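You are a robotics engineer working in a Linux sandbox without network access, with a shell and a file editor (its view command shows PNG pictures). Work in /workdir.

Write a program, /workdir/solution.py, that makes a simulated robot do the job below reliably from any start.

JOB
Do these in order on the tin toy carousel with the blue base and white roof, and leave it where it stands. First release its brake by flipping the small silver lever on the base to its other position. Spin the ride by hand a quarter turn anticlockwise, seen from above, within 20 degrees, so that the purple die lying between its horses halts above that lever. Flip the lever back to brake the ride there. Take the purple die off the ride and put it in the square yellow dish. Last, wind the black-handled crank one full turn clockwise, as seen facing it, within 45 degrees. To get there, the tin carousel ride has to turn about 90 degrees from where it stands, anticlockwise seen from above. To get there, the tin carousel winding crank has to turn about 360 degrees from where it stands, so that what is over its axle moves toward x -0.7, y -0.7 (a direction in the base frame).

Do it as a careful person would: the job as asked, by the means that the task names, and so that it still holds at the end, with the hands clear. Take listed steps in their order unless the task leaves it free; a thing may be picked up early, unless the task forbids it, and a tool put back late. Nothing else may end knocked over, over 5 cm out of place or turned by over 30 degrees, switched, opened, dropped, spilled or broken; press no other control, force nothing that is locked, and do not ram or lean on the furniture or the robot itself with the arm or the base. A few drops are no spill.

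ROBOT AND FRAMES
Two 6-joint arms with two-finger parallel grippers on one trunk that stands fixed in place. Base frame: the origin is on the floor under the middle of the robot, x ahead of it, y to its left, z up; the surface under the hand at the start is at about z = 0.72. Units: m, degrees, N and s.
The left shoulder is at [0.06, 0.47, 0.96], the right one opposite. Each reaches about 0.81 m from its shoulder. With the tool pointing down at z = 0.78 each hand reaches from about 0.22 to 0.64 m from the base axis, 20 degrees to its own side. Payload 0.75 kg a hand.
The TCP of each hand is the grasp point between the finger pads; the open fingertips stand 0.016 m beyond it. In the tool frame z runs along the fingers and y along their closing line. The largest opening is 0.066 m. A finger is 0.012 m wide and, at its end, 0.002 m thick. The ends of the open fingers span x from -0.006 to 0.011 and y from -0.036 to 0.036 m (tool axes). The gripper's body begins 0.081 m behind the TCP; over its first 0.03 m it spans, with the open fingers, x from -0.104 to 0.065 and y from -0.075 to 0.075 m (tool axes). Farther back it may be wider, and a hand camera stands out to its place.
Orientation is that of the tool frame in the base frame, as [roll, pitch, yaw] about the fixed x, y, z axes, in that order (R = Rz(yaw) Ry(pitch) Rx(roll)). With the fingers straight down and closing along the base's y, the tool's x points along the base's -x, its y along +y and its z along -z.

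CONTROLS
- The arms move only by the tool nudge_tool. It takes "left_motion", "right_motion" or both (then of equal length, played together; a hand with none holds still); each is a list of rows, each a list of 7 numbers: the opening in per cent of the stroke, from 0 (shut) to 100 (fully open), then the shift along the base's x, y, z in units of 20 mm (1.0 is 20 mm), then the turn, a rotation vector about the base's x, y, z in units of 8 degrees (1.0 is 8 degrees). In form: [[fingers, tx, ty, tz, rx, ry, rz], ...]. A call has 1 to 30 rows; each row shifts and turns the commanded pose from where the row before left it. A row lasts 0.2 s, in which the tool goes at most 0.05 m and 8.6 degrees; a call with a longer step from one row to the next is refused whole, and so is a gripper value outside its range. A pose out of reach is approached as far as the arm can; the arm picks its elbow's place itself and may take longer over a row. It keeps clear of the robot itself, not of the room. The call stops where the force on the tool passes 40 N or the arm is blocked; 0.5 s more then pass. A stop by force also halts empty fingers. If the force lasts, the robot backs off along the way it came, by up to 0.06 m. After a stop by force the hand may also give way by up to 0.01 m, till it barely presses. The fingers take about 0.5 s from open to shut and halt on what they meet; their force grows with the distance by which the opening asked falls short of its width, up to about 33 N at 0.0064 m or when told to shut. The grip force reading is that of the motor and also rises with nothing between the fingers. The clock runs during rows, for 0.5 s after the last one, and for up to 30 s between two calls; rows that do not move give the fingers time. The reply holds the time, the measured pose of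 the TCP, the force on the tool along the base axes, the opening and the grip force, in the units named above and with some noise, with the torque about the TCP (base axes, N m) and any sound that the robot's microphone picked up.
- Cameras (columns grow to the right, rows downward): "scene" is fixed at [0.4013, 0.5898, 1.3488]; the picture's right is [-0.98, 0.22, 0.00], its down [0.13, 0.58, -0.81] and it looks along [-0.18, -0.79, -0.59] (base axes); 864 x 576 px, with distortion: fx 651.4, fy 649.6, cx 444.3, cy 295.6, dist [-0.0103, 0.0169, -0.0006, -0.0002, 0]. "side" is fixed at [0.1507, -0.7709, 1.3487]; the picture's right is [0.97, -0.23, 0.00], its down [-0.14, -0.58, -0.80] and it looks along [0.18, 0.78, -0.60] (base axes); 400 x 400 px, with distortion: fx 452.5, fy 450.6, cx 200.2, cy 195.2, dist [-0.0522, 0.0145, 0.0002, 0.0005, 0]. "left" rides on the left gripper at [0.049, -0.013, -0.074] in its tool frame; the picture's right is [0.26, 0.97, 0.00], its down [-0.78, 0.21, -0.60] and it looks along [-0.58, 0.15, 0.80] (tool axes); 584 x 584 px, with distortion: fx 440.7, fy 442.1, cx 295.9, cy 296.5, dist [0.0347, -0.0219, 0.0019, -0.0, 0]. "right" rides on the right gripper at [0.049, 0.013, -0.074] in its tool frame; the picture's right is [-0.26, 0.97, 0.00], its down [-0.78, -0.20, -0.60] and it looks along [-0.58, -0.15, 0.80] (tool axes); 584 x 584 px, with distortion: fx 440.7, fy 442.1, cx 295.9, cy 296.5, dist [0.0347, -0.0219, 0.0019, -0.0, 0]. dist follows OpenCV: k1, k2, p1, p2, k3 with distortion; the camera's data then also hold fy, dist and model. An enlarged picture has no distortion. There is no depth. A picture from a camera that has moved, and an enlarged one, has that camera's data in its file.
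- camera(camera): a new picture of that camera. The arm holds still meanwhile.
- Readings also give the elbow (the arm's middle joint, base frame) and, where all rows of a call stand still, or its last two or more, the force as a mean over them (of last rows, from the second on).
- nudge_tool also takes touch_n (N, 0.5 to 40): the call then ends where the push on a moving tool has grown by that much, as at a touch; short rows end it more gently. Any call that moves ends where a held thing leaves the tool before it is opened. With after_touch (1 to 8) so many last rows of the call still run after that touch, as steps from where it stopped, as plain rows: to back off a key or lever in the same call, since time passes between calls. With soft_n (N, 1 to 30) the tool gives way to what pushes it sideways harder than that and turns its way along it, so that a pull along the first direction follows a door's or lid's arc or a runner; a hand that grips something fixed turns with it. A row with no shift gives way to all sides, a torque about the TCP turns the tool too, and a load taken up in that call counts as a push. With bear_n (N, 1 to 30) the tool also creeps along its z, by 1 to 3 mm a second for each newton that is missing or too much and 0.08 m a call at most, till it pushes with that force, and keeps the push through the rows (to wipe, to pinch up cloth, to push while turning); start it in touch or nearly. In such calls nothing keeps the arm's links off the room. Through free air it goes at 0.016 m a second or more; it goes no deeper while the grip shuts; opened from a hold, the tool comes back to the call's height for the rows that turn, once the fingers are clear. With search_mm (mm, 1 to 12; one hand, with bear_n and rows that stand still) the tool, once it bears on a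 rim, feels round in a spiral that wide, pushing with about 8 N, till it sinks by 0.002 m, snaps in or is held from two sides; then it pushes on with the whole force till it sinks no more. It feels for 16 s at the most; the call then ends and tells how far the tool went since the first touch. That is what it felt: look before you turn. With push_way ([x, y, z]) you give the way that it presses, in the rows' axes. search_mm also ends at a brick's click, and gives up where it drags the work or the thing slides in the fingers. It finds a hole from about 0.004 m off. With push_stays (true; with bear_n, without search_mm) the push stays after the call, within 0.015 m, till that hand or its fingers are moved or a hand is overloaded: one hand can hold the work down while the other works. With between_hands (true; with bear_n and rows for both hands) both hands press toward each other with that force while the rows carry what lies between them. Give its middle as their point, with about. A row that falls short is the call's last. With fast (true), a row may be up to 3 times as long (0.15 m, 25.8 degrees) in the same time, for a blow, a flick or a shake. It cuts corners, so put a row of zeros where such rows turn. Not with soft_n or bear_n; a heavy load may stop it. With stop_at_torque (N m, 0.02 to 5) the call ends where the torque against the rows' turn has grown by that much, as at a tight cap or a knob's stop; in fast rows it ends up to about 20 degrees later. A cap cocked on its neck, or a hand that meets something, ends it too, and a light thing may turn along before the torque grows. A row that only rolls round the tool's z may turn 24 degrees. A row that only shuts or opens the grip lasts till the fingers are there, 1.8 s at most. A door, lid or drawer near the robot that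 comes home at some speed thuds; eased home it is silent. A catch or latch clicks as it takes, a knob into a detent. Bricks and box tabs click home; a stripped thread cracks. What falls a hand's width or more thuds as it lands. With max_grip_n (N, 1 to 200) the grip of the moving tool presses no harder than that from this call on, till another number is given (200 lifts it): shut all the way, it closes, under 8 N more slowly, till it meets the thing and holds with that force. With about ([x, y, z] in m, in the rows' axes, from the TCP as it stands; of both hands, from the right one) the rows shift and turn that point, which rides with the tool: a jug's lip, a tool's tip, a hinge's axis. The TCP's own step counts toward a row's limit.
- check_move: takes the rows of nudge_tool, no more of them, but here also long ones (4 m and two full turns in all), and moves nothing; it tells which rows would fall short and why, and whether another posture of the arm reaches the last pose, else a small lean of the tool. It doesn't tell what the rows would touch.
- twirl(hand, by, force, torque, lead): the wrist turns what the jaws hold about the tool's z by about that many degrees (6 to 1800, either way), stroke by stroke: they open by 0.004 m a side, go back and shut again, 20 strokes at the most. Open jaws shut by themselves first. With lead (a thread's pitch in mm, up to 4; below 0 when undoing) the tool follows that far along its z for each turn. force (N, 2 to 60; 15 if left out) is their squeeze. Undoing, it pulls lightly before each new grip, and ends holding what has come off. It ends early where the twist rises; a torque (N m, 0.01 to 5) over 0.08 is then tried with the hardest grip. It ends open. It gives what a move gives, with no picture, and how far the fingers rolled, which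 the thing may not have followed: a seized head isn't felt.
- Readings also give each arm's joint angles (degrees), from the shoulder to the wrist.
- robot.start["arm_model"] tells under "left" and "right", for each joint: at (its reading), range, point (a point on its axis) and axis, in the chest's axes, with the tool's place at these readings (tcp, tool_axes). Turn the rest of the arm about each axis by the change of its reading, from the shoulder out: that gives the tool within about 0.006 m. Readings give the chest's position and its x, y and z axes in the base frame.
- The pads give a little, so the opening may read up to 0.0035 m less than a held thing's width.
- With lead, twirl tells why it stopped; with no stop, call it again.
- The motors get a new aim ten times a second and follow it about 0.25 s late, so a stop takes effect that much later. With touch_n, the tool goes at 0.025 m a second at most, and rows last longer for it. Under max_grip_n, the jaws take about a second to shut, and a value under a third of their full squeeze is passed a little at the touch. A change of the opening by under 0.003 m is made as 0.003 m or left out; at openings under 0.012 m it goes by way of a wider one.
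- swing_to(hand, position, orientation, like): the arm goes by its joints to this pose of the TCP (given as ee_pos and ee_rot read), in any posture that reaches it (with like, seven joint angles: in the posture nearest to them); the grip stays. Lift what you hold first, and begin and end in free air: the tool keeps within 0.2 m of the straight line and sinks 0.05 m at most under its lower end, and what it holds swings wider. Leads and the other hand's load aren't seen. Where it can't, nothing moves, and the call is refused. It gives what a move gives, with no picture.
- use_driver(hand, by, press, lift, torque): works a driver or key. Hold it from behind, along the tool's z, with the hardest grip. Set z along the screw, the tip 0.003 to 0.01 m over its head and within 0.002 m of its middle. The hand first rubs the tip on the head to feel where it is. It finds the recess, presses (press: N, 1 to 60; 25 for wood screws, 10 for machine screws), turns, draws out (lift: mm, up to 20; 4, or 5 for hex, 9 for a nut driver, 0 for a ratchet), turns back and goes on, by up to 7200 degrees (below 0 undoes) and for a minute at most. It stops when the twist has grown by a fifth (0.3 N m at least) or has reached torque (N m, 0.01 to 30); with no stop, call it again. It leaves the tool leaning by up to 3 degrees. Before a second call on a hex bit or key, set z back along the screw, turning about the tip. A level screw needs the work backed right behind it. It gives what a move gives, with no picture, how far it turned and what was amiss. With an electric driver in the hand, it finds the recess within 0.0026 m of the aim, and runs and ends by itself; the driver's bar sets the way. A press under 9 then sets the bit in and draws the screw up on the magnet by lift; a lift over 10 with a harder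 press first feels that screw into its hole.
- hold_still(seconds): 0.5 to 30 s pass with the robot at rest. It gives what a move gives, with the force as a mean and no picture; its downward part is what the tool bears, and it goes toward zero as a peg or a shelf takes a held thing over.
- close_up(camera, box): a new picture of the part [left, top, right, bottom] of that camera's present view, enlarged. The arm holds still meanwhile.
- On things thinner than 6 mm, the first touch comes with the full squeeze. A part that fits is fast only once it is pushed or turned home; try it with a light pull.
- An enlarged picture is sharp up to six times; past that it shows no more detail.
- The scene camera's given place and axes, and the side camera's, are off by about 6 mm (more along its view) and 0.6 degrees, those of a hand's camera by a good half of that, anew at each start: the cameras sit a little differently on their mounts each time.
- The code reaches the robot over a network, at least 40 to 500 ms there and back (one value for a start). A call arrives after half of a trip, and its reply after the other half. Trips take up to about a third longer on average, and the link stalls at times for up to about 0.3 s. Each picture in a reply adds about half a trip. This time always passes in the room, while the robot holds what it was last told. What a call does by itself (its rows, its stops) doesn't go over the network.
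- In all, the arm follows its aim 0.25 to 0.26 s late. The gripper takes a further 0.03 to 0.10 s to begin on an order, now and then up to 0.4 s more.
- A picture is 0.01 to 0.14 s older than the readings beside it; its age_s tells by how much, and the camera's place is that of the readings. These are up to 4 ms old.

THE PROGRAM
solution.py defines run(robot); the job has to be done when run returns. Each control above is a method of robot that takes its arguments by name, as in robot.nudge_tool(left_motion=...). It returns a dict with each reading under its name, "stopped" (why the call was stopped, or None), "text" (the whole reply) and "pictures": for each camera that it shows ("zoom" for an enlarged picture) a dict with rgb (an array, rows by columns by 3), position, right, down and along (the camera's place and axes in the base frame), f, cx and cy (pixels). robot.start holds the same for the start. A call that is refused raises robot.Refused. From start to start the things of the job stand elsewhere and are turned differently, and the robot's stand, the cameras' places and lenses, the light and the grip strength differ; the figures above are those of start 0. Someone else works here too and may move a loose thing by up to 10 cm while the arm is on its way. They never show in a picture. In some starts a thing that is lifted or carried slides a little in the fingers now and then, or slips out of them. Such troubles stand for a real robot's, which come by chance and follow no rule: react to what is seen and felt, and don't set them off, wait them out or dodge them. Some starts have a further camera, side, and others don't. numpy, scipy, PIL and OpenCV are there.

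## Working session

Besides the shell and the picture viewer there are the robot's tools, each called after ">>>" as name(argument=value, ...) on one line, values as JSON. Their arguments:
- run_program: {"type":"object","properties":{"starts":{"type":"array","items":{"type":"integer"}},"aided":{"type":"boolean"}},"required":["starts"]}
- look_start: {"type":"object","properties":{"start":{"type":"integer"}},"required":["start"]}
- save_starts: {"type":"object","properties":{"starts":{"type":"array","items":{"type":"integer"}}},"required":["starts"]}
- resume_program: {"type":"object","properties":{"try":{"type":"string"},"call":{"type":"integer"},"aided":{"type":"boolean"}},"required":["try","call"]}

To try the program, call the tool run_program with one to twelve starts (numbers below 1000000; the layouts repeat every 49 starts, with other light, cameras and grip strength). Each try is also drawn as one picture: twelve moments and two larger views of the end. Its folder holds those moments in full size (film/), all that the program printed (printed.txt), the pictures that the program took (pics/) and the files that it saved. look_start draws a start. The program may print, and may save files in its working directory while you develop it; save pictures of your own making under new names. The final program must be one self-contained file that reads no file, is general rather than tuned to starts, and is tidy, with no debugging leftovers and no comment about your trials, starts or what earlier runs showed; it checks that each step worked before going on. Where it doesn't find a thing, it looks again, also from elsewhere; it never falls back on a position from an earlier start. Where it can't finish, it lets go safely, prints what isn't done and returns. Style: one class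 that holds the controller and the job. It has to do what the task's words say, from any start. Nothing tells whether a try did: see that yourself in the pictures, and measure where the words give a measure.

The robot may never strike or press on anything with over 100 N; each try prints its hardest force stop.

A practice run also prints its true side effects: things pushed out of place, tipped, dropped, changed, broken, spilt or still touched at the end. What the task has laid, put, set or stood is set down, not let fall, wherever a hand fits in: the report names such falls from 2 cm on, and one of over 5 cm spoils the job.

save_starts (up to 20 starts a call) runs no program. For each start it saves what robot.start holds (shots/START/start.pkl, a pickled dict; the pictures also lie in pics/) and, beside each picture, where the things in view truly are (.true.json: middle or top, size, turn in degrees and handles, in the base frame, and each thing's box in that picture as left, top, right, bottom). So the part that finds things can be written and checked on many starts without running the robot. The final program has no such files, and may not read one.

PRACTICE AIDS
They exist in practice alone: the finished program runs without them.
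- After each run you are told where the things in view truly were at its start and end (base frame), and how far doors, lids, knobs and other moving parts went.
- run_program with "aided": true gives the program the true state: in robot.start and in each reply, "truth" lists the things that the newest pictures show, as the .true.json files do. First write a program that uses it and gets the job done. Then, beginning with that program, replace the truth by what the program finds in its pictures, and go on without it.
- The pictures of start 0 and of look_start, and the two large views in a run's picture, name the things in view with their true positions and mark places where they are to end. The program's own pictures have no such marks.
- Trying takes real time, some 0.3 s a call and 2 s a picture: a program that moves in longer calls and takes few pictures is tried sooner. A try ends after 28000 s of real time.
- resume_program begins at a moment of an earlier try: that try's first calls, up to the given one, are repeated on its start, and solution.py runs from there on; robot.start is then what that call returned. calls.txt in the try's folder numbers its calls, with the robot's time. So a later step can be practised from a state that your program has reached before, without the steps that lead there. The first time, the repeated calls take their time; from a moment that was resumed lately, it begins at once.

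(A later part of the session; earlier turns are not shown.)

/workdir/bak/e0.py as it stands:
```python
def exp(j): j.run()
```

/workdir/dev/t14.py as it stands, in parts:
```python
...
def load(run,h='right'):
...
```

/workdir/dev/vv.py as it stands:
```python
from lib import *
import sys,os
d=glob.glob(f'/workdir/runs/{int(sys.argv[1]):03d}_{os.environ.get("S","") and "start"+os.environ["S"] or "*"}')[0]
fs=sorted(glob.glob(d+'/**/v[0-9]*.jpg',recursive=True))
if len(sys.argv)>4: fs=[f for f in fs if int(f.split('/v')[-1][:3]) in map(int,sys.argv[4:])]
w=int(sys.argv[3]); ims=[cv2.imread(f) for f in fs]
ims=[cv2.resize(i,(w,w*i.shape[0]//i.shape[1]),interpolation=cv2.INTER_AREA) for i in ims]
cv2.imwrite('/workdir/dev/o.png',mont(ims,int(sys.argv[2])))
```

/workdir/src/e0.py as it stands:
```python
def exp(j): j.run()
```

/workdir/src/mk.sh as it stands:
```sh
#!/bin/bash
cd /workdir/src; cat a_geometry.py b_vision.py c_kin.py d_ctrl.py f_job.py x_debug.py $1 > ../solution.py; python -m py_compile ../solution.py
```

View /workdir/dev/o.png

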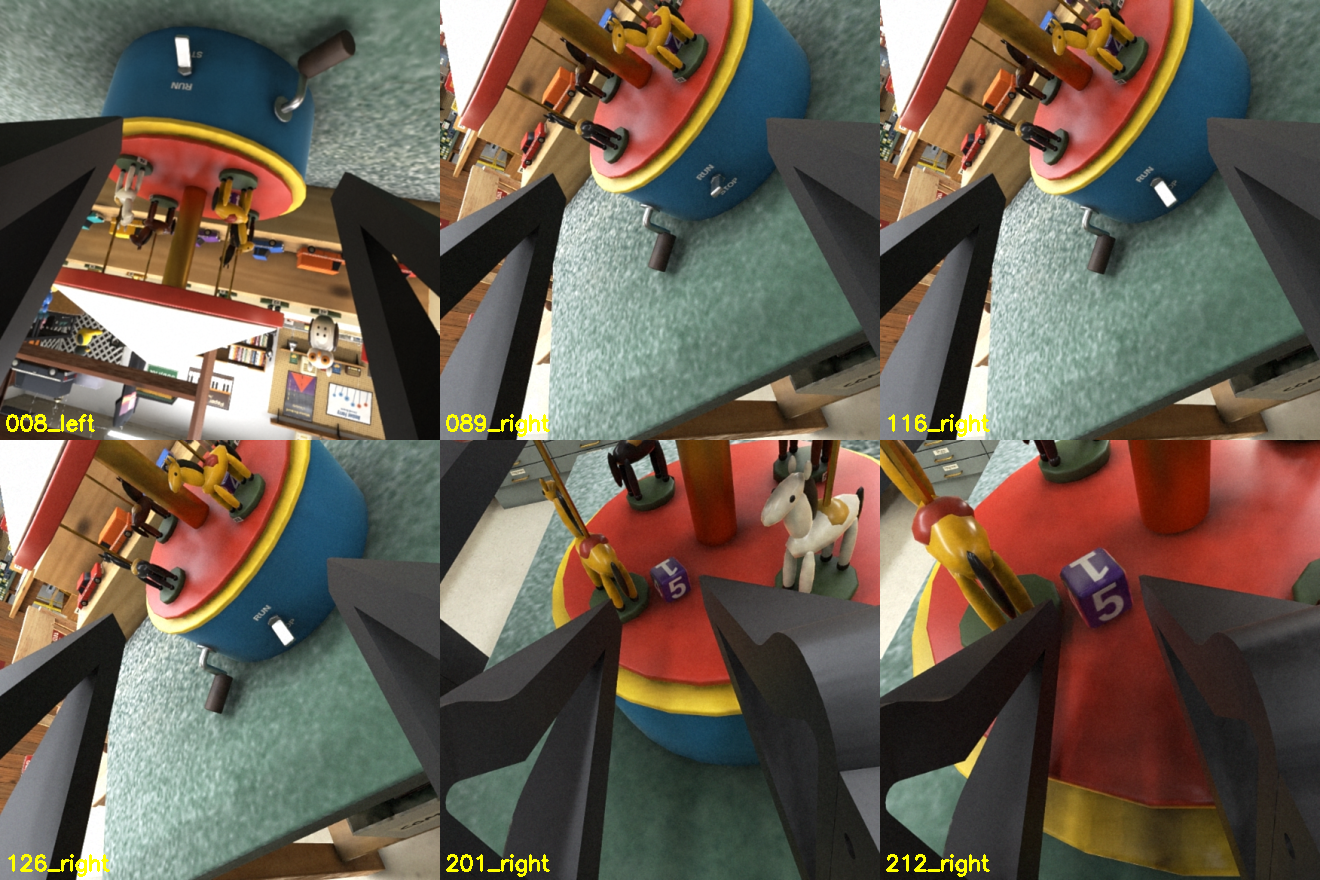

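```bash
cd /workdir/dev; python - <<'E'
import cv2,numpy as np
d='/workdir/runs/041_start48/pics/'
ims=[]
for n in ('015_right','021_left','024_left','037_right','039_right','065_right'):
    im=cv2.resize(cv2.imread(d+n+'.png'),(440,440),interpolation=cv2.INTER_AREA); cv2.putText(im,n,(5,430),0,0.7,(0,255,255),2); ims.append(im)
cv2.imwrite('o.png',np.vstack([np.hstack(ims[:3]),np.hstack(ims[3:])]))
E
```

```text
(no output)
```

View /workdir/dev/o.png

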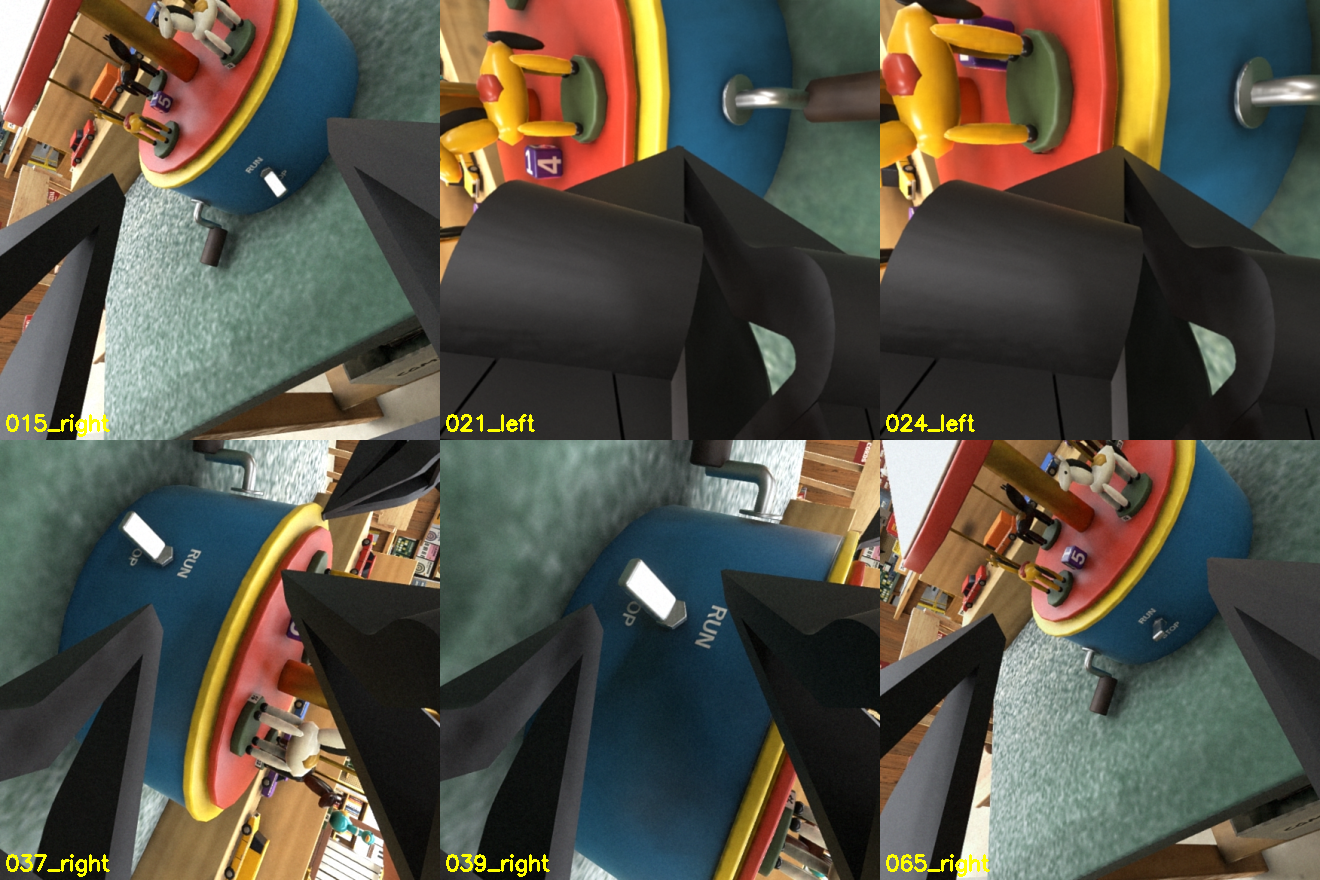

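```bash
cd /workdir/dev; for s in 39 40 47; do ls ../runs/041_start$s/pics | grep png | sed 's/.png//' | tr '\n' ' '; echo; echo; done; python - <<'E'
import cv2,numpy as np,glob
ims=[]
for s in (47,46):
  fs=sorted(glob.glob('/workdir/runs/041_start%d/pics/*.png'%s))
  for k in (8,9,10,13):
    im=cv2.resize(cv2.imread(fs[k]),(380,380),interpolation=cv2.INTER_AREA); cv2.putText(im,'%d '%s+fs[k].split('/')[-1],(5,370),0,0.7,(0,255,255),2); ims.append(im)
cv2.imwrite('o.png',np.vstack([np.hstack(ims[:4]),np.hstack(ims[4:])]))
E
```

```text
000_left 000_right 000_scene 000_side 003_scene 006_left 007_left 014_right 015_right 020_left 022_left 036_right 038_right 061_right 062_right 085_right 086_right 094_right 096_right 109_right 110_right 111_side 112_scene 115_right 119_right 120_right 121_zoom 131_right 133_right 139_right 148_right 158_right 159_zoom 162_right 163_right 166_right 178_right 179_right 185_left 186_left 191_right 194_right 206_left 216_left 226_left 240_left 250_left 260_left 270_left 280_left 290_left 300_left 316_left 317_left 323_right 324_right 

000_left 000_right 000_scene 000_side 003_scene 007_left 008_left 014_right 015_right 021_left 026_left 043_right 046_right 068_right 069_right 089_right 090_right 096_right 100_right 114_right 115_right 117_side 118_scene 120_right 123_right 124_right 126_zoom 135_right 139_right 153_right 154_right 155_zoom 164_right 167_right 169_right 178_right 186_right 187_zoom 192_right 193_right 199_left 200_left 206_right 209_right 225_left 236_left 247_left 259_left 273_left 284_left 293_left 303_left 314_left 333_left 334_left 340_right 342_right 

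000_left 000_right 000_scene 000_side 003_scene 006_left 008_left 014_right 015_right 020_left 023_left 035_right 038_right 060_right 061_right 079_right 080_right 085_right 088_right 100_right 101_right 102_side 103_scene 106_right 110_right 111_right 112_zoom 123_right 127_right 129_right 139_right 146_right 147_zoom 150_right 151_right 155_right 159_right 173_left 185_left 198_left 208_left 221_left 231_left 242_left 252_left 262_left 279_left 280_left 287_right 288_right 
```

View /workdir/dev/o.png

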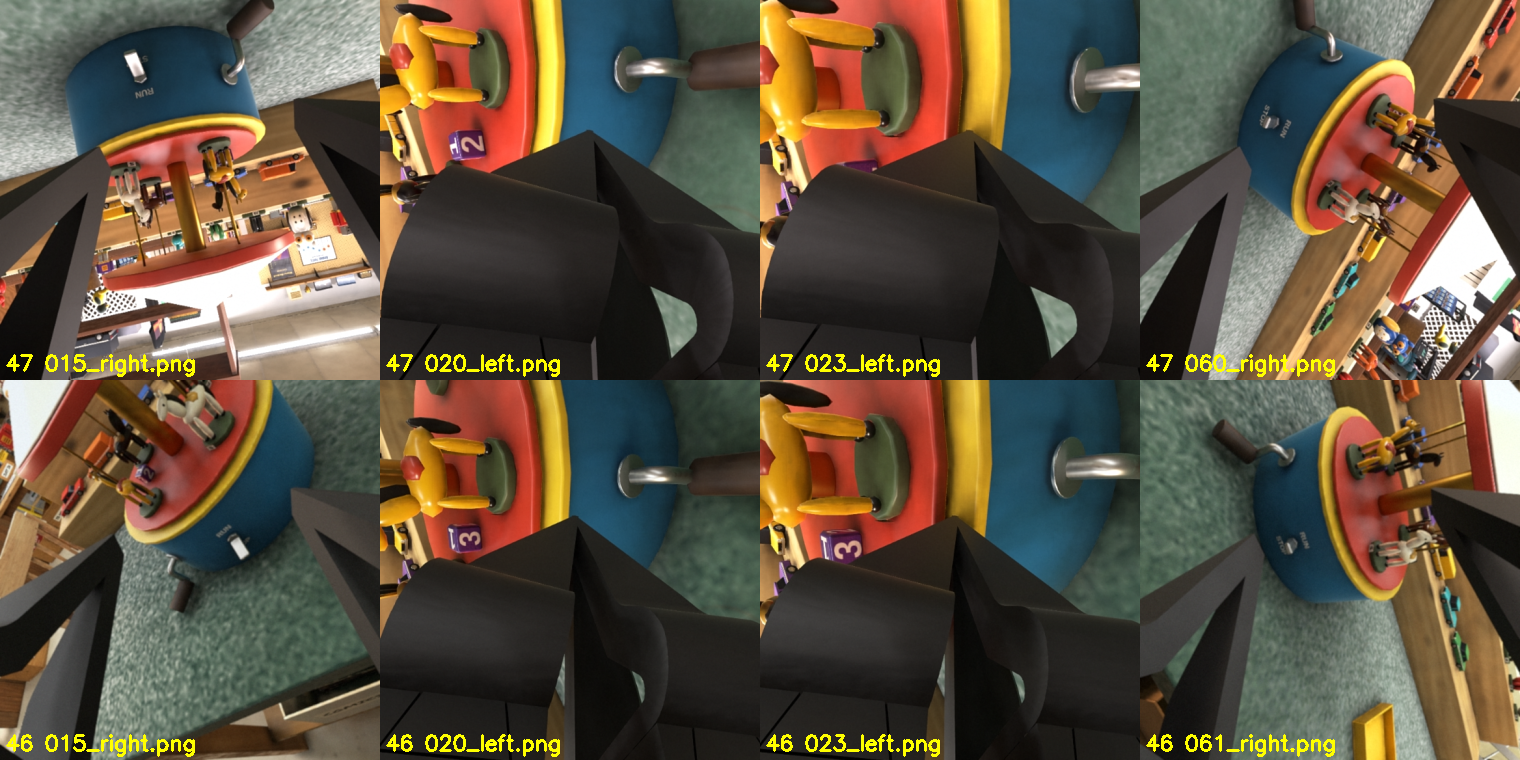

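```bash
cd /workdir/src; ./mk.sh e0.py
```

```text
(no output)
```

>>> run_program(starts=[47,39,41,40], aided=true)

```text
start 47: the program ran to its end; ended at 530 s after 290 calls; force stops 0; side effects: none; picture: runs/042_start47/film.png
truly, at the start (base frame, m): tin carousel brake lever middle [0.43, 0.001, 0.763], turned to -0.0 degrees (shut 0.0, open 50.0); tin carousel ride middle [0.57, 0.0, 0.95], turned to 0.0 degrees (shut 0.0, open 360.0); game die middle [0.564, 0.067, 0.843], turned -125.0 degrees; finished badge dish middle [0.461, -0.404, 0.732], turned -71.0 degrees; tin carousel winding crank middle [0.454, 0.116, 0.744], turned to -0.0 degrees (shut 0.0, open 360.0); tin carousel middle [0.57, 0.0, 0.773], turned -135.0 degrees
truly, at the end (base frame, m): tin carousel brake lever middle [0.432, 0.002, 0.763], turned to -0.0 degrees (shut 0.0, open 50.0); tin carousel ride middle [0.572, 0.001, 0.95], turned to 88.7 degrees (shut 0.0, open 360.0); game die middle [0.451, -0.407, 0.733], turned -50.0 degrees; finished badge dish middle [0.463, -0.404, 0.732], turned -71.0 degrees; tin carousel winding crank middle [0.453, 0.114, 0.744], turned to 353.9 degrees (shut 0.0, open 360.0); toy truck middle [0.38, -0.56, 0.733], turned -140.0 degrees
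truly, parts that move: tin carousel brake lever turns from 0 (shut) to 50 (open) degrees: -0 at the start, -0 to 50 on the way, -0 at the end; tin carousel ride turns from 0 (shut) to 360 (open) degrees: 0 at the start, -7.9 to 88.7 on the way, 88.7 at the end; tin carousel winding crank turns from 0 (shut) to 360 (open) degrees: -0 at the start, -2.1 to 353.9 on the way, 353.9 at the end
Setback in winding the crank: the handle isn't in the fingers
The job is done.
cpu 58

start 39: the program ran to its end; ended at 508 s after 306 calls; force stops 0; side effects: none; picture: runs/042_start39/film.png
truly, at the start (base frame, m): tin carousel brake lever middle [0.38, 0.001, 0.763], turned to -0.0 degrees (shut 0.0, open 50.0); tin carousel ride middle [0.52, 0.0, 0.95], turned to 0.0 degrees (shut 0.0, open 360.0); game die middle [0.538, 0.042, 0.843], turned -18.0 degrees; finished badge dish middle [0.356, -0.307, 0.732], turned 64.0 degrees; tin carousel winding crank middle [0.404, 0.116, 0.744], turned to -0.0 degrees (shut 0.0, open 360.0); tin carousel middle [0.52, 0.0, 0.773], turned -135.0 degrees
truly, at the end (base frame, m): tin carousel brake lever middle [0.385, 0.003, 0.763], turned to -0.0 degrees (shut 0.0, open 50.0); tin carousel ride middle [0.525, 0.004, 0.95], turned to 89.1 degrees (shut 0.0, open 360.0); game die middle [0.372, -0.294, 0.733], turned 89.0 degrees; finished badge dish middle [0.358, -0.305, 0.732], turned 64.0 degrees; tin carousel winding crank middle [0.406, 0.117, 0.744], turned to 356.1 degrees (shut 0.0, open 360.0); toy truck middle [0.33, -0.56, 0.733], turned -140.0 degrees; toy robot middle [0.36, -0.72, 0.786], turned -90.0 degrees
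truly, parts that move: tin carousel brake lever turns from 0 (shut) to 50 (open) degrees: -0 at the start, -0 to 50 on the way, -0 at the end; tin carousel ride turns from 0 (shut) to 360 (open) degrees: 0 at the start, -1.7 to 89.7 on the way, 89.1 at the end; tin carousel winding crank turns from 0 (shut) to 360 (open) degrees: -0 at the start, -0 to 356.1 on the way, 356.1 at the end
Setback in winding the crank: the right hand is held back
The job is done.
cpu 70

start 41: the program ran to its end; ended at 487 s after 268 calls; force stops 0; side effects: none; picture: runs/042_start41/film.png
truly, at the start (base frame, m): tin carousel brake lever middle [0.43, -0.049, 0.763], turned to -0.0 degrees (shut 0.0, open 50.0); tin carousel ride middle [0.57, -0.05, 0.95], turned to 0.0 degrees (shut 0.0, open 360.0); game die middle [0.586, -0.014, 0.843], turned -5.0 degrees; finished badge dish middle [0.399, -0.342, 0.732], turned -83.0 degrees; tin carousel winding crank middle [0.454, 0.066, 0.744], turned to -0.0 degrees (shut 0.0, open 360.0); tin carousel middle [0.57, -0.05, 0.773], turned -135.0 degrees
truly, at the end (base frame, m): tin carousel brake lever middle [0.437, -0.055, 0.763], turned to -0.0 degrees (shut 0.0, open 50.0); tin carousel ride middle [0.577, -0.057, 0.95], turned to 82.9 degrees (shut 0.0, open 360.0); game die middle [0.397, -0.342, 0.733], turned 72.0 degrees; finished badge dish middle [0.401, -0.342, 0.732], turned -83.0 degrees; tin carousel winding crank middle [0.458, 0.056, 0.744], turned to 350.2 degrees (shut 0.0, open 360.0); toy truck middle [0.38, -0.61, 0.733], turned -140.0 degrees
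truly, parts that move: tin carousel brake lever turns from 0 (shut) to 50 (open) degrees: -0 at the start, -0 to 50 on the way, -0 at the end; tin carousel ride turns from 0 (shut) to 360 (open) degrees: 0 at the start, -0.6 to 85.3 on the way, 82.9 at the end; tin carousel winding crank turns from 0 (shut) to 360 (open) degrees: -0 at the start, -0.9 to 350.2 on the way, 350.2 at the end
The job is done.
cpu 56

start 40: the program ran to its end; ended at 526 s after 257 calls; force stops 0; side effects: none; picture: runs/042_start40/film.png
truly, at the start (base frame, m): tin carousel brake lever middle [0.38, -0.049, 0.763], turned to -0.0 degrees (shut 0.0, open 50.0); tin carousel ride middle [0.52, -0.05, 0.95], turned to -0.0 degrees (shut 0.0, open 360.0); game die middle [0.51, -0.009, 0.843], turned -179.0 degrees; finished badge dish middle [0.308, -0.352, 0.732], turned 132.0 degrees; tin carousel winding crank middle [0.404, 0.066, 0.744], turned to 0.0 degrees (shut 0.0, open 360.0); tin carousel middle [0.52, -0.05, 0.773], turned -135.0 degrees
truly, at the end (base frame, m): tin carousel brake lever middle [0.379, -0.049, 0.763], turned to -0.0 degrees (shut 0.0, open 50.0); tin carousel ride middle [0.519, -0.05, 0.95], turned to 88.2 degrees (shut 0.0, open 360.0); game die middle [0.316, -0.358, 0.733], turned -149.0 degrees; finished badge dish middle [0.308, -0.352, 0.732], turned 132.0 degrees; tin carousel winding crank middle [0.403, 0.066, 0.744], turned to 360.5 degrees (shut 0.0, open 360.0); toy truck middle [0.33, -0.61, 0.733], turned -140.0 degrees
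truly, parts that move: tin carousel brake lever turns from 0 (shut) to 50 (open) degrees: -0 at the start, -0 to 50 on the way, -0 at the end; tin carousel ride turns from 0 (shut) to 360 (open) degrees: -0 at the start, -0.7 to 88.3 on the way, 88.2 at the end; tin carousel winding crank turns from 0 (shut) to 360 (open) degrees: 0 at the start, -0.3 to 360.5 on the way, 360.5 at the end
The job is done.
cpu 57
```

```bash
cd /workdir/runs; cp ../bak/final_v2.py ../solution.py; sed -n '/STEP.*turning/,/STEP.*braking/p' 042_start47/trace.txt | cut -c1-170; echo; grep -B22 -A6 SETBACK 042_start47/trace.txt | cut -c1-170; echo; grep -B12 -A1 SETBACK 042_start39/trace.txt | cut -c1-170
```

```text
STEP 49 turning the ride
  plan r 36 0.0s [-25  40 -90] merit 30.0 score 29.4 q [ 58.  30.  65. -40.  51. 147.]
  grip 50 r F [-0.  6. -6.] w 0.0 g 22
  glide 52 53 r err [-0.4 -0.8 -1. ] F [2. 3. 6.] w 0.0 g 22 | T lev 50 ride -6.2 crank 0 c [0.57, 0.0] y 0
  push 54 r 2 err [0. 2. 4.] F [-4. -4.  9.] w 0.0 g 22 | T lev 50 ride -7.9 crank 0 c [0.57, 0.0] y 0
  push 55 r 4 err [-1. -1. -1.] F [ 7. 15.  6.] w 0.0 g 22 | T lev 50 ride 16.0 crank 0 c [0.57, 0.0] y 0
  push 56 r 4 err [-3. -1. -1.] F [ 4. 10.  6.] w 0.0 g 22 | T lev 50 ride 38.7 crank 0 c [0.57, 0.0] y 0
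  push 57 r 4 err [ 1. -4. -0.] F [-11. -12.   7.] w 0.0 g 22 | T lev 50 ride 63.7 crank 0 c [0.572, 0.001] y 0
  push 58 r 4 err [ 3. -8. -2.] F [-12. -13.   6.] w 0.0 g 22 | T lev 50 ride 87.4 crank 0 c [0.572, 0.001] y 0
  grip 60 r F [ 3.  4. -6.] w 65.8 g 0
  plan r 29 0.0s [] merit 85.0 score 84.2 q [ 80.  25.  93. -61.  49. 156.]
 look 63 r m 0.89 h 286 jump [-0.7 -0.3 -0.5] 0.3 ride 87.5 crank -0 yaw -0.5 | T lev 50 ride 87.4 crank 0 c [0.572, 0.001] y 0
  parts lever 25 [-0.05  1.35] ride 0.59/0.38 [ 7.7  0.  -4.7 -0.5]
 look 64 r m 0.90 h 289 jump [-0.2  0.   0.2] 0.0 ride 87.4 crank -0 yaw -0.5 | T lev 50 ride 87.4 crank 0 c [0.572, 0.001] y 0
STEP 64 braking the ride

  plan l 81 0.3s [60.     15.     70.      0.0196  0.0247] merit 27.0 score 25.3 q [  45.   30.  100.  -27.   32. -161.]
  glide 158 159 l err [0.7 0.1 1.7] F [-10.   9.   6.] w 31.5 g 0 | T lev -0 ride 88.7 crank 67 c [0.572, 0.001] y 0
 look 160 l m 0.91 h 89 jump [0.3 0.2 0.3] 0.1 ride 88.2 crank 70 yaw -0.0 | T lev -0 ride 88.7 crank 67 c [0.572, 0.001] y 0
  glide 160 161 l err [-0.6  0.9 -0.8] F [-11.   9.   7.] w 31.6 g 0 | T lev -0 ride 88.7 crank 66 c [0.572, 0.001] y 0
  grip 162 l F [-9. 12.  4.] w 18.5 g 29
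  push 163 l 0 err [ 4.  6. -1.] F [-1. 15.  8.] w 18.4 g 29 | T lev -0 ride 88.6 crank 124 c [0.572, 0.001] y 0
      crank 125 [6.9] hold [ 1.  1. 30.]
  grip 164 l F [-6. 14.  9.] w 32.5 g 0
  plan l 81 0.4s [60.     15.     70.      0.0158  0.0357] merit 27.0 score 23.5 q [  46.   27.   99.  -25.   36. -164.]
  glide 168 169 l err [-0.1 -0.2 -1.3] F [-10.  10.   5.] w 32.5 g 0 | T lev -0 ride 88.6 crank 124 c [0.572, 0.001] y 0
 look 170 l m 0.92 h 97 jump [ 0.6 -0.3 -0.4] 0.2 ride 88.2 crank 124 yaw 0.2 | T lev -0 ride 88.6 crank 124 c [0.572, 0.001] y 0
  glide 170 171 l err [0.6 0.  0.9] F [-11.  10.   4.] w 32.5 g 0 | T lev -0 ride 88.6 crank 121 c [0.572, 0.001] y 0
  grip 172 l F [-5.  9.  5.] w 17.7 g 29
  push 173 l 0 err [4. 5. 0.] F [-3. 17. 10.] w 17.7 g 28 | T lev -0 ride 88.7 crank 182 c [0.571, 0.001] y 0
      crank 175 [9.3] hold [ 3. -0. 29.]
  grip 174 l F [-3.  8.  6.] w 31.6 g 0
  plan l 81 0.6s [ 45.     -65.      60.       0.0425   0.0347] merit 25.5 score 23.3 q [  14.   46.   93. -103.  -73.  -60.]
  glide 179 180 l err [-0.6  0.7 -2.3] F [-13.   5.   8.] w 31.6 g 0 | T lev -0 ride 88.7 crank 182 c [0.571, 0.001] y 0
 look 181 l m 0.34 h 42 jump [ 0.1  0.1 -0.1] 0.2 ride 88.2 crank 175 yaw 0.2 | T lev -0 ride 88.7 crank 182 c [0.571, 0.001] y 0
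  glide 181 184 l err [ 0.1 -0.5  0.6] F [ 6. -2.  8.] w 32.5 g 2 | T lev -0 ride 88.7 crank 226 c [0.571, 0.001] y 0
  grip 185 l F [-1.  1.  5.] w 0.0 g 20
  grip 186 l F [-1.  3. -0.] w 32.0 g 0
SETBACK 186 <run_path>.Unfinished: the handle isn't in the fingers
STEP 189 winding the crank
  grip 193 r F [ 5.  6. -6.] w 65.6 g 0
  plan r 29 0.0s [] merit 86.0 score 82.7 q [ 85.  31.  98. 102. -53.  -7.]
 look 199 r m 0.79 h 247 jump [ 1.5 -0.1  2.3] 0.6 ride 88.4 crank 169 yaw 0.3 | T lev -0 ride 88.6 crank 230 c [0.571, 0.002] y 1
  parts lever -25 [1.55 0.69] ride 0.54/0.29 [ 8.4  0.  -5.  -0. ]
 look 200 r m 0.82 h 254 jump [ 0.1 -0.1  0.4] 0.3 ride 88.5 crank 168 yaw 0.4 | T lev -0 ride 88.6 crank 230 c [0.571, 0.002] y 1

  dish 135 [-157.  -308.8    0. ] T [-165. -306.   12.]
STEP 136 checking the ride
  grip 137 r F [ 2.  2. -8.] w 65.8 g 0
  plan r 30 0.0s [] merit 92.5 score 91.2 q [ 93.  29. 106. -79.  79. -10.]
 look 139 r m 0.93 h 281 jump [-3.4 -0.5  0.3] 0.3 ride 89.7 crank -0 yaw -0.8 | T lev -0 ride 89.7 crank -0 c [0.523, 0.001] y 0
  parts lever -25 [1.9  0.58] ride 0.67/0.40 [ 9.3  0.  -5.2 -1. ]
 look 140 r m 0.94 h 284 jump [-0.7 -0.3 -0.5] 0.2 ride 89.8 crank -0 yaw -0.8 | T lev -0 ride 89.7 crank -0 c [0.523, 0.001] y 0
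STEP 140 winding the crank
  plan r 36 0.0s [] merit 20.0 score 18.3 q [  66.   23.  118. -102.   34. -138.]
  grip 141 r F [  3. -13.   4.] w 0.0 g 23
 look 146 r m 0.99 h 136 jump [-0.5  0.3 -1.3] 0.2 ride 89.9 crank -0 yaw -0.7 | T lev -0 ride 89.7 crank -0 c [0.523, 0.001] y 0
  glide 146 150 r err [ -3.8  -3.6 -15.4] F [ -1.   4. -27.] w 0.0 g 22 | T lev -0 ride 89.7 crank -0 c [0.524, 0.001] y 0
SETBACK 150 <run_path>.Unfinished: the right hand is held back
STEP 152 winding the crank
```

```bash
cd /workdir/dev; python - <<'E'
import pickle,numpy as np
np.set_printoptions(precision=4,suppress=True,linewidth=200)
for s,a,b in ((39,141,152),(47,50,55)):
  L=pickle.load(open('/workdir/runs/042_start%d/log.pkl'%s,'rb'))
  for n in range(a,b):
    k,kw,r=L[n-1]
    if k=='swing_to': c='pos %s like %s'%(np.array(kw['position']),np.round(kw['like'],1))
    elif k=='nudge_tool': m=np.array(kw.get('right_motion',kw.get('left_motion'))); c='rows %d sum %s rot %s first %s'%(len(m),(m[:,1:4].sum(0)*20).round(1),(m[:,4:].sum(0)*8).round(1),(m[0,1:4]*20).round(1))
    else: c=''
    print(n,k,c,'->',r.get('right_ee_pos'),r.get('right_joint angles'),r.get('right_force'))
E
S=39 python vv.py 42 3 420 146 ; grep -n "glide" ../runs/042_start39/trace.txt | head -20 | cut -c1-110
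```

```text
141 nudge_tool rows 5 sum [0. 0. 0.] rot [0. 0. 0.] first [0. 0. 0.] -> [0.2282, -0.0399, 0.9222] [93.5, 30.8, 0.0, 106.3, -83.1, 78.4, -12.7] [3.0, -13.4, 4.0]
142 swing_to pos [ 0.1943 -0.0762  0.9855] like [ 98.5  12.    0.  121.4 -85.7  73.5 -25.7] -> [0.1959, -0.0758, 0.9723] [98.3, 14.1, 0.0, 121.1, -85.2, 73.7, -25.3] [-1.9, 13.1, -5.6]
143 swing_to pos [ 0.2503 -0.0782  0.9465] like [ 86.2  11.1   0.  126.9 -95.2  55.6 -76.8] -> [0.2488, -0.0786, 0.9336] [86.6, 13.1, 0.0, 126.7, -94.6, 56.1, -76.2] [-1.7, 14.3, -7.9]
144 swing_to pos [ 0.2847 -0.102   0.9046] like [  74.6    9.6    0.   132.5 -105.    38.  -128. ] -> [0.2834, -0.1036, 0.892] [74.9, 11.4, 0.0, 132.4, -104.4, 38.5, -127.4] [0.9, 13.4, -8.3]
145 swing_to pos [ 0.3503 -0.063   0.8545] like [  66.7   25.1    0.   117.8 -107.4   33.6 -140.7] -> [0.3471, -0.0683, 0.8501] [66.9, 24.9, 0.0, 118.8, -107.0, 33.7, -140.6] [-5.7, -10.5, 4.4]
146 camera  -> None None None
147 nudge_tool rows 8 sum [ 46.   19.8 -20.5] rot [-0.2 -0.1 -0.1] first [  7.   -0.  -15.3] -> [0.3909, -0.0464, 0.8271] [62.3, 32.9, 0.0, 109.2, -108.7, 30.4, -143.2] [-13.0, -15.4, 6.3]
148 nudge_tool rows 3 sum [ 2.   0.6 31.1] rot [ 2.8 -1.7 -0.5] first [ 2.   0.6 31.1] -> [0.3901, -0.0466, 0.8278] [62.3, 32.8, 0.0, 109.4, -109.5, 30.6, -142.0] [6.2, 14.5, -19.3]
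149 nudge_tool rows 3 sum [ 4.   6.1 18.2] rot [ 1.7 -1.3  0.1] first [ 4.   6.1 18.2] -> [0.3904, -0.047, 0.8291] [62.4, 32.5, 0.0, 109.4, -108.7, 30.6, -142.8] [0.6, 6.8, -25.4]
150 nudge_tool rows 3 sum [0.7 0.2 0.8] rot [ 0.3 -0.  -0.1] first [0.7 0.2 0.8] -> [0.3903, -0.047, 0.8291] [62.4, 32.5, 0.0, 109.4, -108.6, 30.6, -142.9] [-0.7, 4.5, -27.0]
151 nudge_tool rows 4 sum [0.8 0.3 0.9] rot [ 0.1 -0.1 -0. ] first [-1.  -1.3 -7.4] -> [0.3978, -0.0414, 0.8568] [61.9, 30.0, 0.0, 109.0, -109.9, 30.9, -141.7] [-1.4, -0.9, -8.0]
50 nudge_tool rows 5 sum [0. 0. 0.] rot [0. 0. 0.] first [0. 0. 0.] -> [0.2854, 0.0217, 0.9389] [79.2, 24.8, 0.0, 93.0, -59.4, 49.1, 157.8] [-0.5, 6.0, -5.5]
51 swing_to pos [0.2996 0.012  1.0553] like [ 76.1  13.2   0.   88.2 -49.1  50.4 153.1] -> [0.2982, 0.0135, 1.0284] [76.2, 15.5, 0.0, 89.1, -49.2, 50.2, 153.2] [-0.1, -0.5, -8.4]
52 swing_to pos [ 0.4713 -0.0037  1.045 ] like [ 57.7  29.2   0.   64.3 -38.9  51.7 148.5] -> [0.4688, -0.0043, 1.0351] [57.9, 29.6, 0.0, 65.0, -39.0, 52.0, 148.7] [-10.5, -16.6, -5.1]
53 nudge_tool rows 5 sum [ -0.7  -1.6 -35.4] rot [-0.5  0.1 -0.1] first [ -1.4  -1.5 -16.4] -> [0.4694, -0.0054, 1.0057] [57.9, 30.4, 0.0, 69.5, -42.0, 48.1, 153.3] [2.2, 2.8, 5.6]
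54 nudge_tool rows 6 sum [ -0.4  -0.7 -26. ] rot [-0.6  0.5 -0.1] first [ 0.2  0.3 -4.5] -> [0.4703, -0.0025, 0.9915] [57.9, 31.1, 0.0, 71.5, -44.4, 45.2, 156.4] [-3.8, -3.5, 9.0]
14:  glide 17 18 l err [ 1.1 -0.3 -0.5] F [-9.  8.  7.] w 0.0 g 25 | T lev -0 ride 0.0 crank -0 c [0.52, 0.0] 
16:  glide 19 20 l err [ 0.8 -0.2  1.1] F [ 3. -1.  6.] w 0.0 g 26 | T lev -0 ride -0.0 crank -0 c [0.52, 0.0]
24:  glide 30 31 r err [ 1.1 -1.  -1.9] F [-5. -9. 10.] w 40.0 g 0 | T lev -0 ride 0.0 crank -0 c [0.52, 0.0] 
26:  glide 32 33 r err [ 0.8  0.1 -0.8] F [ -6. -12.   8.] w 40.0 g 0 | T lev -0 ride 0.0 crank -0 c [0.52, 0.
41:  glide 56 57 r err [ 0.8 -0.3  1.7] F [1. 3. 6.] w 0.0 g 26 | T lev 50 ride -0.0 crank -0 c [0.52, 0.0] y 
56:  glide 76 77 r err [-0.7  0.6  2.4] F [ -7. -10.   8.] w 0.0 g 23 | T lev 50 ride 87.8 crank -0 c [0.52, 0
58:  glide 78 79 r err [ 0.5 -0.2 -0.4] F [ -8. -12.   7.] w 0.0 g 24 | T lev 50 ride 87.8 crank -0 c [0.52, 0
88:  glide 111 113 r err [ 0.5  0.4 -1.5] F [-2. -5. -7.] w 30.0 g 0 | T lev -0 ride 87.8 crank -0 c [0.52, 0.
91:  glide 114 117 r err [ 0.5 -0.3 -1.4] F [-2. -2. -8.] w 30.0 g 0 | T lev -0 ride 87.8 crank -0 c [0.52, 0.
94:  glide 118 120 r err [-5.6  4.4 -2. ] F [-12. -10.  -7.] w 28.5 g 0 | T lev -0 ride 85.2 crank -0 c [0.523
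96:  glide 121 123 r err [-0.5  0.9  0.1] F [  9.  19. -12.] w 16.8 g 34 | T lev -0 ride 89.7 crank -0 c [0.52
115:  glide 146 150 r err [ -3.8  -3.6 -15.4] F [ -1.   4. -27.] w 0.0 g 22 | T lev -0 ride 89.7 crank -0 c [0
131:  glide 168 170 r err [-1.3  2.   1.6] F [ -5. -11.   6.] w 0.0 g 26 | T lev -0 ride 89.7 crank 0 c [0.526
133:  glide 171 172 r err [ 1.4 -1.2 -0. ] F [1. 4. 5.] w 0.0 g 25 | T lev -0 ride 89.7 crank 0 c [0.526, 0.00
140:  glide 183 184 l err [-1.8  1.6 -1.4] F [-7.  8.  7.] w 31.7 g 0 | T lev -0 ride 89.7 crank -0 c [0.526, 
142:  glide 185 186 l err [-1.1  0.9 -0.8] F [-8.  9.  8.] w 31.7 g 0 | T lev -0 ride 89.7 crank -0 c [0.526, 
148:  glide 192 193 l err [2.1 1.3 1. ] F [-10.   6.   6.] w 32.4 g 0 | T lev -0 ride 89.7 crank 24 c [0.526, 
150:  glide 194 195 l err [ 1.3  0.3 -0.5] F [-10.   7.   8.] w 32.4 g 0 | T lev -0 ride 89.7 crank 24 c [0.52
156:  glide 201 202 l err [-0.9  0.1  1.2] F [-12.   6.   6.] w 31.7 g 0 | T lev -0 ride 89.5 crank 48 c [0.52
158:  glide 203 204 l err [ 0.3 -0.3 -1. ] F [-10.   7.   8.] w 31.7 g 0 | T lev -0 ride 89.5 crank 48 c [0.52
```

```bash
cd /workdir/dev; cat > t63.py <<'E'
import pickle,numpy as np,glob
np.set_printoptions(precision=2,suppress=True,linewidth=200)
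L=pickle.load(open('/workdir/runs/042_start47/log.pkl','rb'))
for n in range(44,56):
    k,kw,r=L[n-1]; print(n,k,[t['now'] for t in r.get('truth',[]) if t['name']=='tin carousel ride'],r.get('time_s'))
obs={}
for f in sorted(glob.glob('/workdir/runs/0[34][0-9]_start*/log.pkl')):
    L=pickle.load(open(f,'rb')); q={}
    for k,kw,r in L:
        if k=='swing_to' and kw['hand'] in q and not r.get('stopped'):
            h=kw['hand']; new=np.array(r[h+'_joint angles']); d=new-q[h]; lead=np.array(kw['like'])-new
            for j in (0,1,3,4,5,6):
                if abs(d[j])>2: obs.setdefault((j,d[j]>0),[]).append(lead[j])
        for h in ('left','right'):
            if h+'_joint angles' in r: q[h]=np.array(r[h+'_joint angles'])
for k in sorted(obs): print(k,len(obs[k]),np.percentile(obs[k],[0.5,5,50,95,99.5]))
E
python t63.py
```

```text
44 swing_to [-6.2] 72.3
45 nudge_tool [-6.2] 74.2
46 swing_to [-6.2] 76.3
47 swing_to [-6.2] 78.1
48 camera [-6.2] None
49 camera [-6.2] None
50 nudge_tool [-6.2] 82.7
51 swing_to [-6.2] 84.0
52 swing_to [-6.2] 85.4
53 nudge_tool [-6.2] 87.2
54 nudge_tool [-7.9] 89.2
55 nudge_tool [16.0] 91.2
(0, np.False_) 1964 [-0.6  -0.41 -0.22 -0.05  0.12]
(0, np.True_) 1587 [-0.06  0.05  0.2   0.35  0.44]
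(1, np.False_) 1825 [-2.87 -2.64 -1.86 -1.05 -0.49]
(1, np.True_) 1804 [-0.43 -0.29 -0.06  0.16  0.32]
(3, np.False_) 1738 [-1.21 -1.06 -0.83 -0.58 -0.43]
(3, np.True_) 1703 [-0.17 -0.05  0.18  0.43  0.57]
(4, np.False_) 1491 [-3.85 -0.89 -0.5   0.14  0.85]
(4, np.True_) 1787 [-0.83 -0.29  0.27  0.83  3.08]
(5, np.False_) 1687 [-0.91 -0.7  -0.33 -0.04  0.14]
(5, np.True_) 1601 [-0.19  0.05  0.33  0.63  0.77]
(6, np.False_) 1811 [-2.19 -0.69 -0.25  0.22  1.27]
(6, np.True_) 1536 [-1.52 -0.32  0.26  0.74  4.16]
```

```bash
cd /workdir/runs; sed -n '/STEP.*releasing/,/STEP.*turning/p' 042_start47/trace.txt | cut -c1-150; python - <<'E'
import pickle
L=pickle.load(open('/workdir/runs/042_start47/log.pkl','rb'))
for n in range(34,45):
    k,kw,r=L[n-1]; print(n,k,[a for a in kw][:1],[t['now'] for t in r.get('truth',[]) if t['name']=='tin carousel ride'],r.get('left_ee_pos'),r.get('left_force'))
E
grep -n "T lev" 042_start41/trace.txt | awk '{c=$(NF-3)" "$(NF-2); if(c!=p)print; p=c}' | cut -c1-170
```

```text
STEP 13 releasing the brake
  plan l 24 0.1s [] merit 19.2 score 17.3 q [ 24.  28. 109.  93.  36. -34.]
  grip 14 l F [ 0. -1. -9.] w 0.0 g 23
 look 17 l m 1.00 h 139 jump [-1.   3.8 -4.2] 1.2 ride -0.4 crank 0 yaw -0.4 | T lev -0 ride 0.0 crank -0 c [0.57, 0.0] y 0
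  glide 17 18 l err [-0.6  0.7 -2.1] F [-12.   8.   6.] w 0.0 g 22 | T lev -0 ride 0.0 crank -0 c [0.57, 0.0] y 0
 look 19 l m 1.00 h 111 jump [ 0.3 -0.5 -0.6] 0.2 ride -0.2 crank 0 yaw -0.2 | T lev -0 ride 0.0 crank -0 c [0.57, 0.0] y 0
  glide 19 23 l err [ 2.2 -1.   4.8] F [ 4. -0. 12.] w 0.0 g 22 | T lev -0 ride -6.2 crank -0 c [0.57, 0.0] y 0
  push 24 l 6 err [ 2. -1.  7.] F [ 1. -3. 23.] w 0.0 g 23 | T lev -0 ride -6.2 crank 0 c [0.57, 0.0] y 0
  push 25 l 10 err [ 2. -1.  7.] F [-11.   6.  28.] w 0.0 g 23 | T lev -0 ride -6.2 crank -0 c [0.57, 0.0] y 0
  plan r 49 0.0s [55.     29.      0.0186  0.0094] merit 7.7 score 6.0 q [ 50.  28. 119. -10. -29.  77.]
  grip 26 r F [ -2. -18.   1.] w 39.9 g 0
 look 29 r m 0.88 h 244 jump [-0.2 -0.2 -5.5] 1.1 ride -0.1 crank -0 yaw -0.6 | T lev -0 ride -6.2 crank 0 c [0.57, 0.0] y 0
  glide 29 30 r err [-0.1  0.1 -3. ] F [-7. -8.  7.] w 39.9 g 0 | T lev -0 ride -6.2 crank 0 c [0.57, 0.0] y 0
 look 31 r m 0.65 h 124 jump [ 0.1 -0.4 -0.5] 0.1 ride -0.1 crank -0 yaw -0.6 | T lev -0 ride -6.2 crank 0 c [0.57, 0.0] y 0
  glide 31 32 r err [ 0.9 -0.7  1.3] F [ -8. -12.   7.] w 39.9 g 0 | T lev -0 ride -6.2 crank 0 c [0.57, 0.0] y 0
  push 33 r 2 err [-1.  1. -3.] F [ 10.  10. -12.] w 39.9 g 0 | T lev 0 ride -6.2 crank 0 c [0.57, 0.0] y 0
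  push 34 r 4 err [-1.  1. -3.] F [  8.  10. -14.] w 40.5 g 0 | T lev 1 ride -6.2 crank 0 c [0.57, 0.0] y 0
  push 35 r 6 err [-1.  2. -2.] F [  7.   5. -14.] w 41.0 g 3 | T lev 4 ride -6.2 crank 0 c [0.57, 0.0] y 0
  push 36 r 8 err [1. 4. 3.] F [  7.   6. -15.] w 40.6 g 2 | T lev 23 ride -6.2 crank 0 c [0.57, 0.0] y 0
   HEARD 37 click
  push 37 r 10 err [2. 6. 3.] F [ 10.  14. -22.] w 41.1 g 3 | T lev 50 ride -6.2 crank 0 c [0.57, 0.0] y 0
  grip 45 r F [  7.   9. -11.] w 66.0 g 0
  plan r 29 0.0s [] merit 85.0 score 83.1 q [ 80.  25.  93. -61.  49. 156.]
 look 48 r m 0.83 h 266 jump [ 1.  -0.2  1.1] 0.2 ride -0.3 crank -0 yaw -0.6 | T lev 50 ride -6.2 crank 0 c [0.57, 0.0] y 0
  parts lever 25 [-0.05  1.32] ride 0.59/0.38 [ 7.7 -2.1 -3.   0. ]
 look 49 r m 0.89 h 287 jump [0.2 0.4 0.3] 0.1 ride -6.2 crank -0 yaw -0.6 | T lev 50 ride -6.2 crank 0 c [0.57, 0.0] y 0
STEP 49 turning the ride
34 nudge_tool ['right_motion'] [-6.2] [0.5026, 0.1078, 0.8354] [-9.4, 5.6, 28.4]
35 nudge_tool ['right_motion'] [-6.2] [0.5026, 0.1078, 0.8354] [-9.7, 6.0, 28.9]
36 nudge_tool ['right_motion'] [-6.2] [0.5026, 0.1078, 0.8354] [-10.2, 5.9, 28.1]
37 nudge_tool ['right_motion'] [-6.2] [0.5026, 0.1077, 0.8354] [-10.8, 6.3, 29.1]
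38 nudge_tool ['right_motion'] [-6.2] [0.5026, 0.1077, 0.8354] [-9.3, 5.5, 28.8]
39 nudge_tool ['right_motion'] [-6.2] [0.5026, 0.1077, 0.8354] [-8.3, 5.1, 28.5]
40 nudge_tool ['right_motion'] [-6.2] [0.5026, 0.1077, 0.8354] [-9.6, 6.0, 28.2]
41 nudge_tool ['left_motion'] [-6.2] [0.5018, 0.1084, 0.8359] [0.0, -1.2, -4.9]
42 nudge_tool ['left_motion'] [-6.2] [0.4704, 0.1511, 0.8519] [14.2, -8.0, -9.2]
43 swing_to ['hand'] [-6.2] [0.3831, 0.2323, 1.0115] [2.4, -1.9, -7.6]
44 swing_to ['hand'] [-6.2] [0.2768, 0.4343, 1.1125] [2.7, -1.5, -7.4]
3: look 6 l m 0.84 h 317 jump [-24.2 -11.9   7.5] 2.5 ride -0.0 crank 1 yaw -0.6 | T lev -0 ride 0.0 crank -0 c [0.57, -0.05] y 0
14:  glide 17 21 l err [ 1.8  2.1 -1.1] F [11. -2. -4.] w 0.0 g 24 | T lev -0 ride 0.0 crank 0 c [0.576, -0.058] y -1
16:  glide 22 26 l err [-0.4 -2.7  2.3] F [10. -9.  6.] w 0.0 g 24 | T lev -0 ride 0.0 crank 0 c [0.576, -0.059] y -1
43:  push 63 r 4 err [-3. -2. -0.] F [1. 7. 5.] w 0.0 g 24 | T lev 50 ride 44.5 crank 0 c [0.576, -0.058] y -1
44:  push 64 r 4 err [ 1. -4. -0.] F [-11. -10.   6.] w 0.0 g 24 | T lev 50 ride 68.9 crank 0 c [0.578, -0.058] y -1
125:  push 164 l 0 err [-8. -7. -4.] F [-13.  15.   9.] w 20.4 g 31 | T lev -0 ride 83.0 crank 8 c [0.577, -0.058] y -1
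141:  push 182 l 4 err [ 3.  4. -1.] F [-6. 20.  0.] w 18.6 g 30 | T lev -0 ride 83.0 crank 81 c [0.577, -0.057] y -1
```

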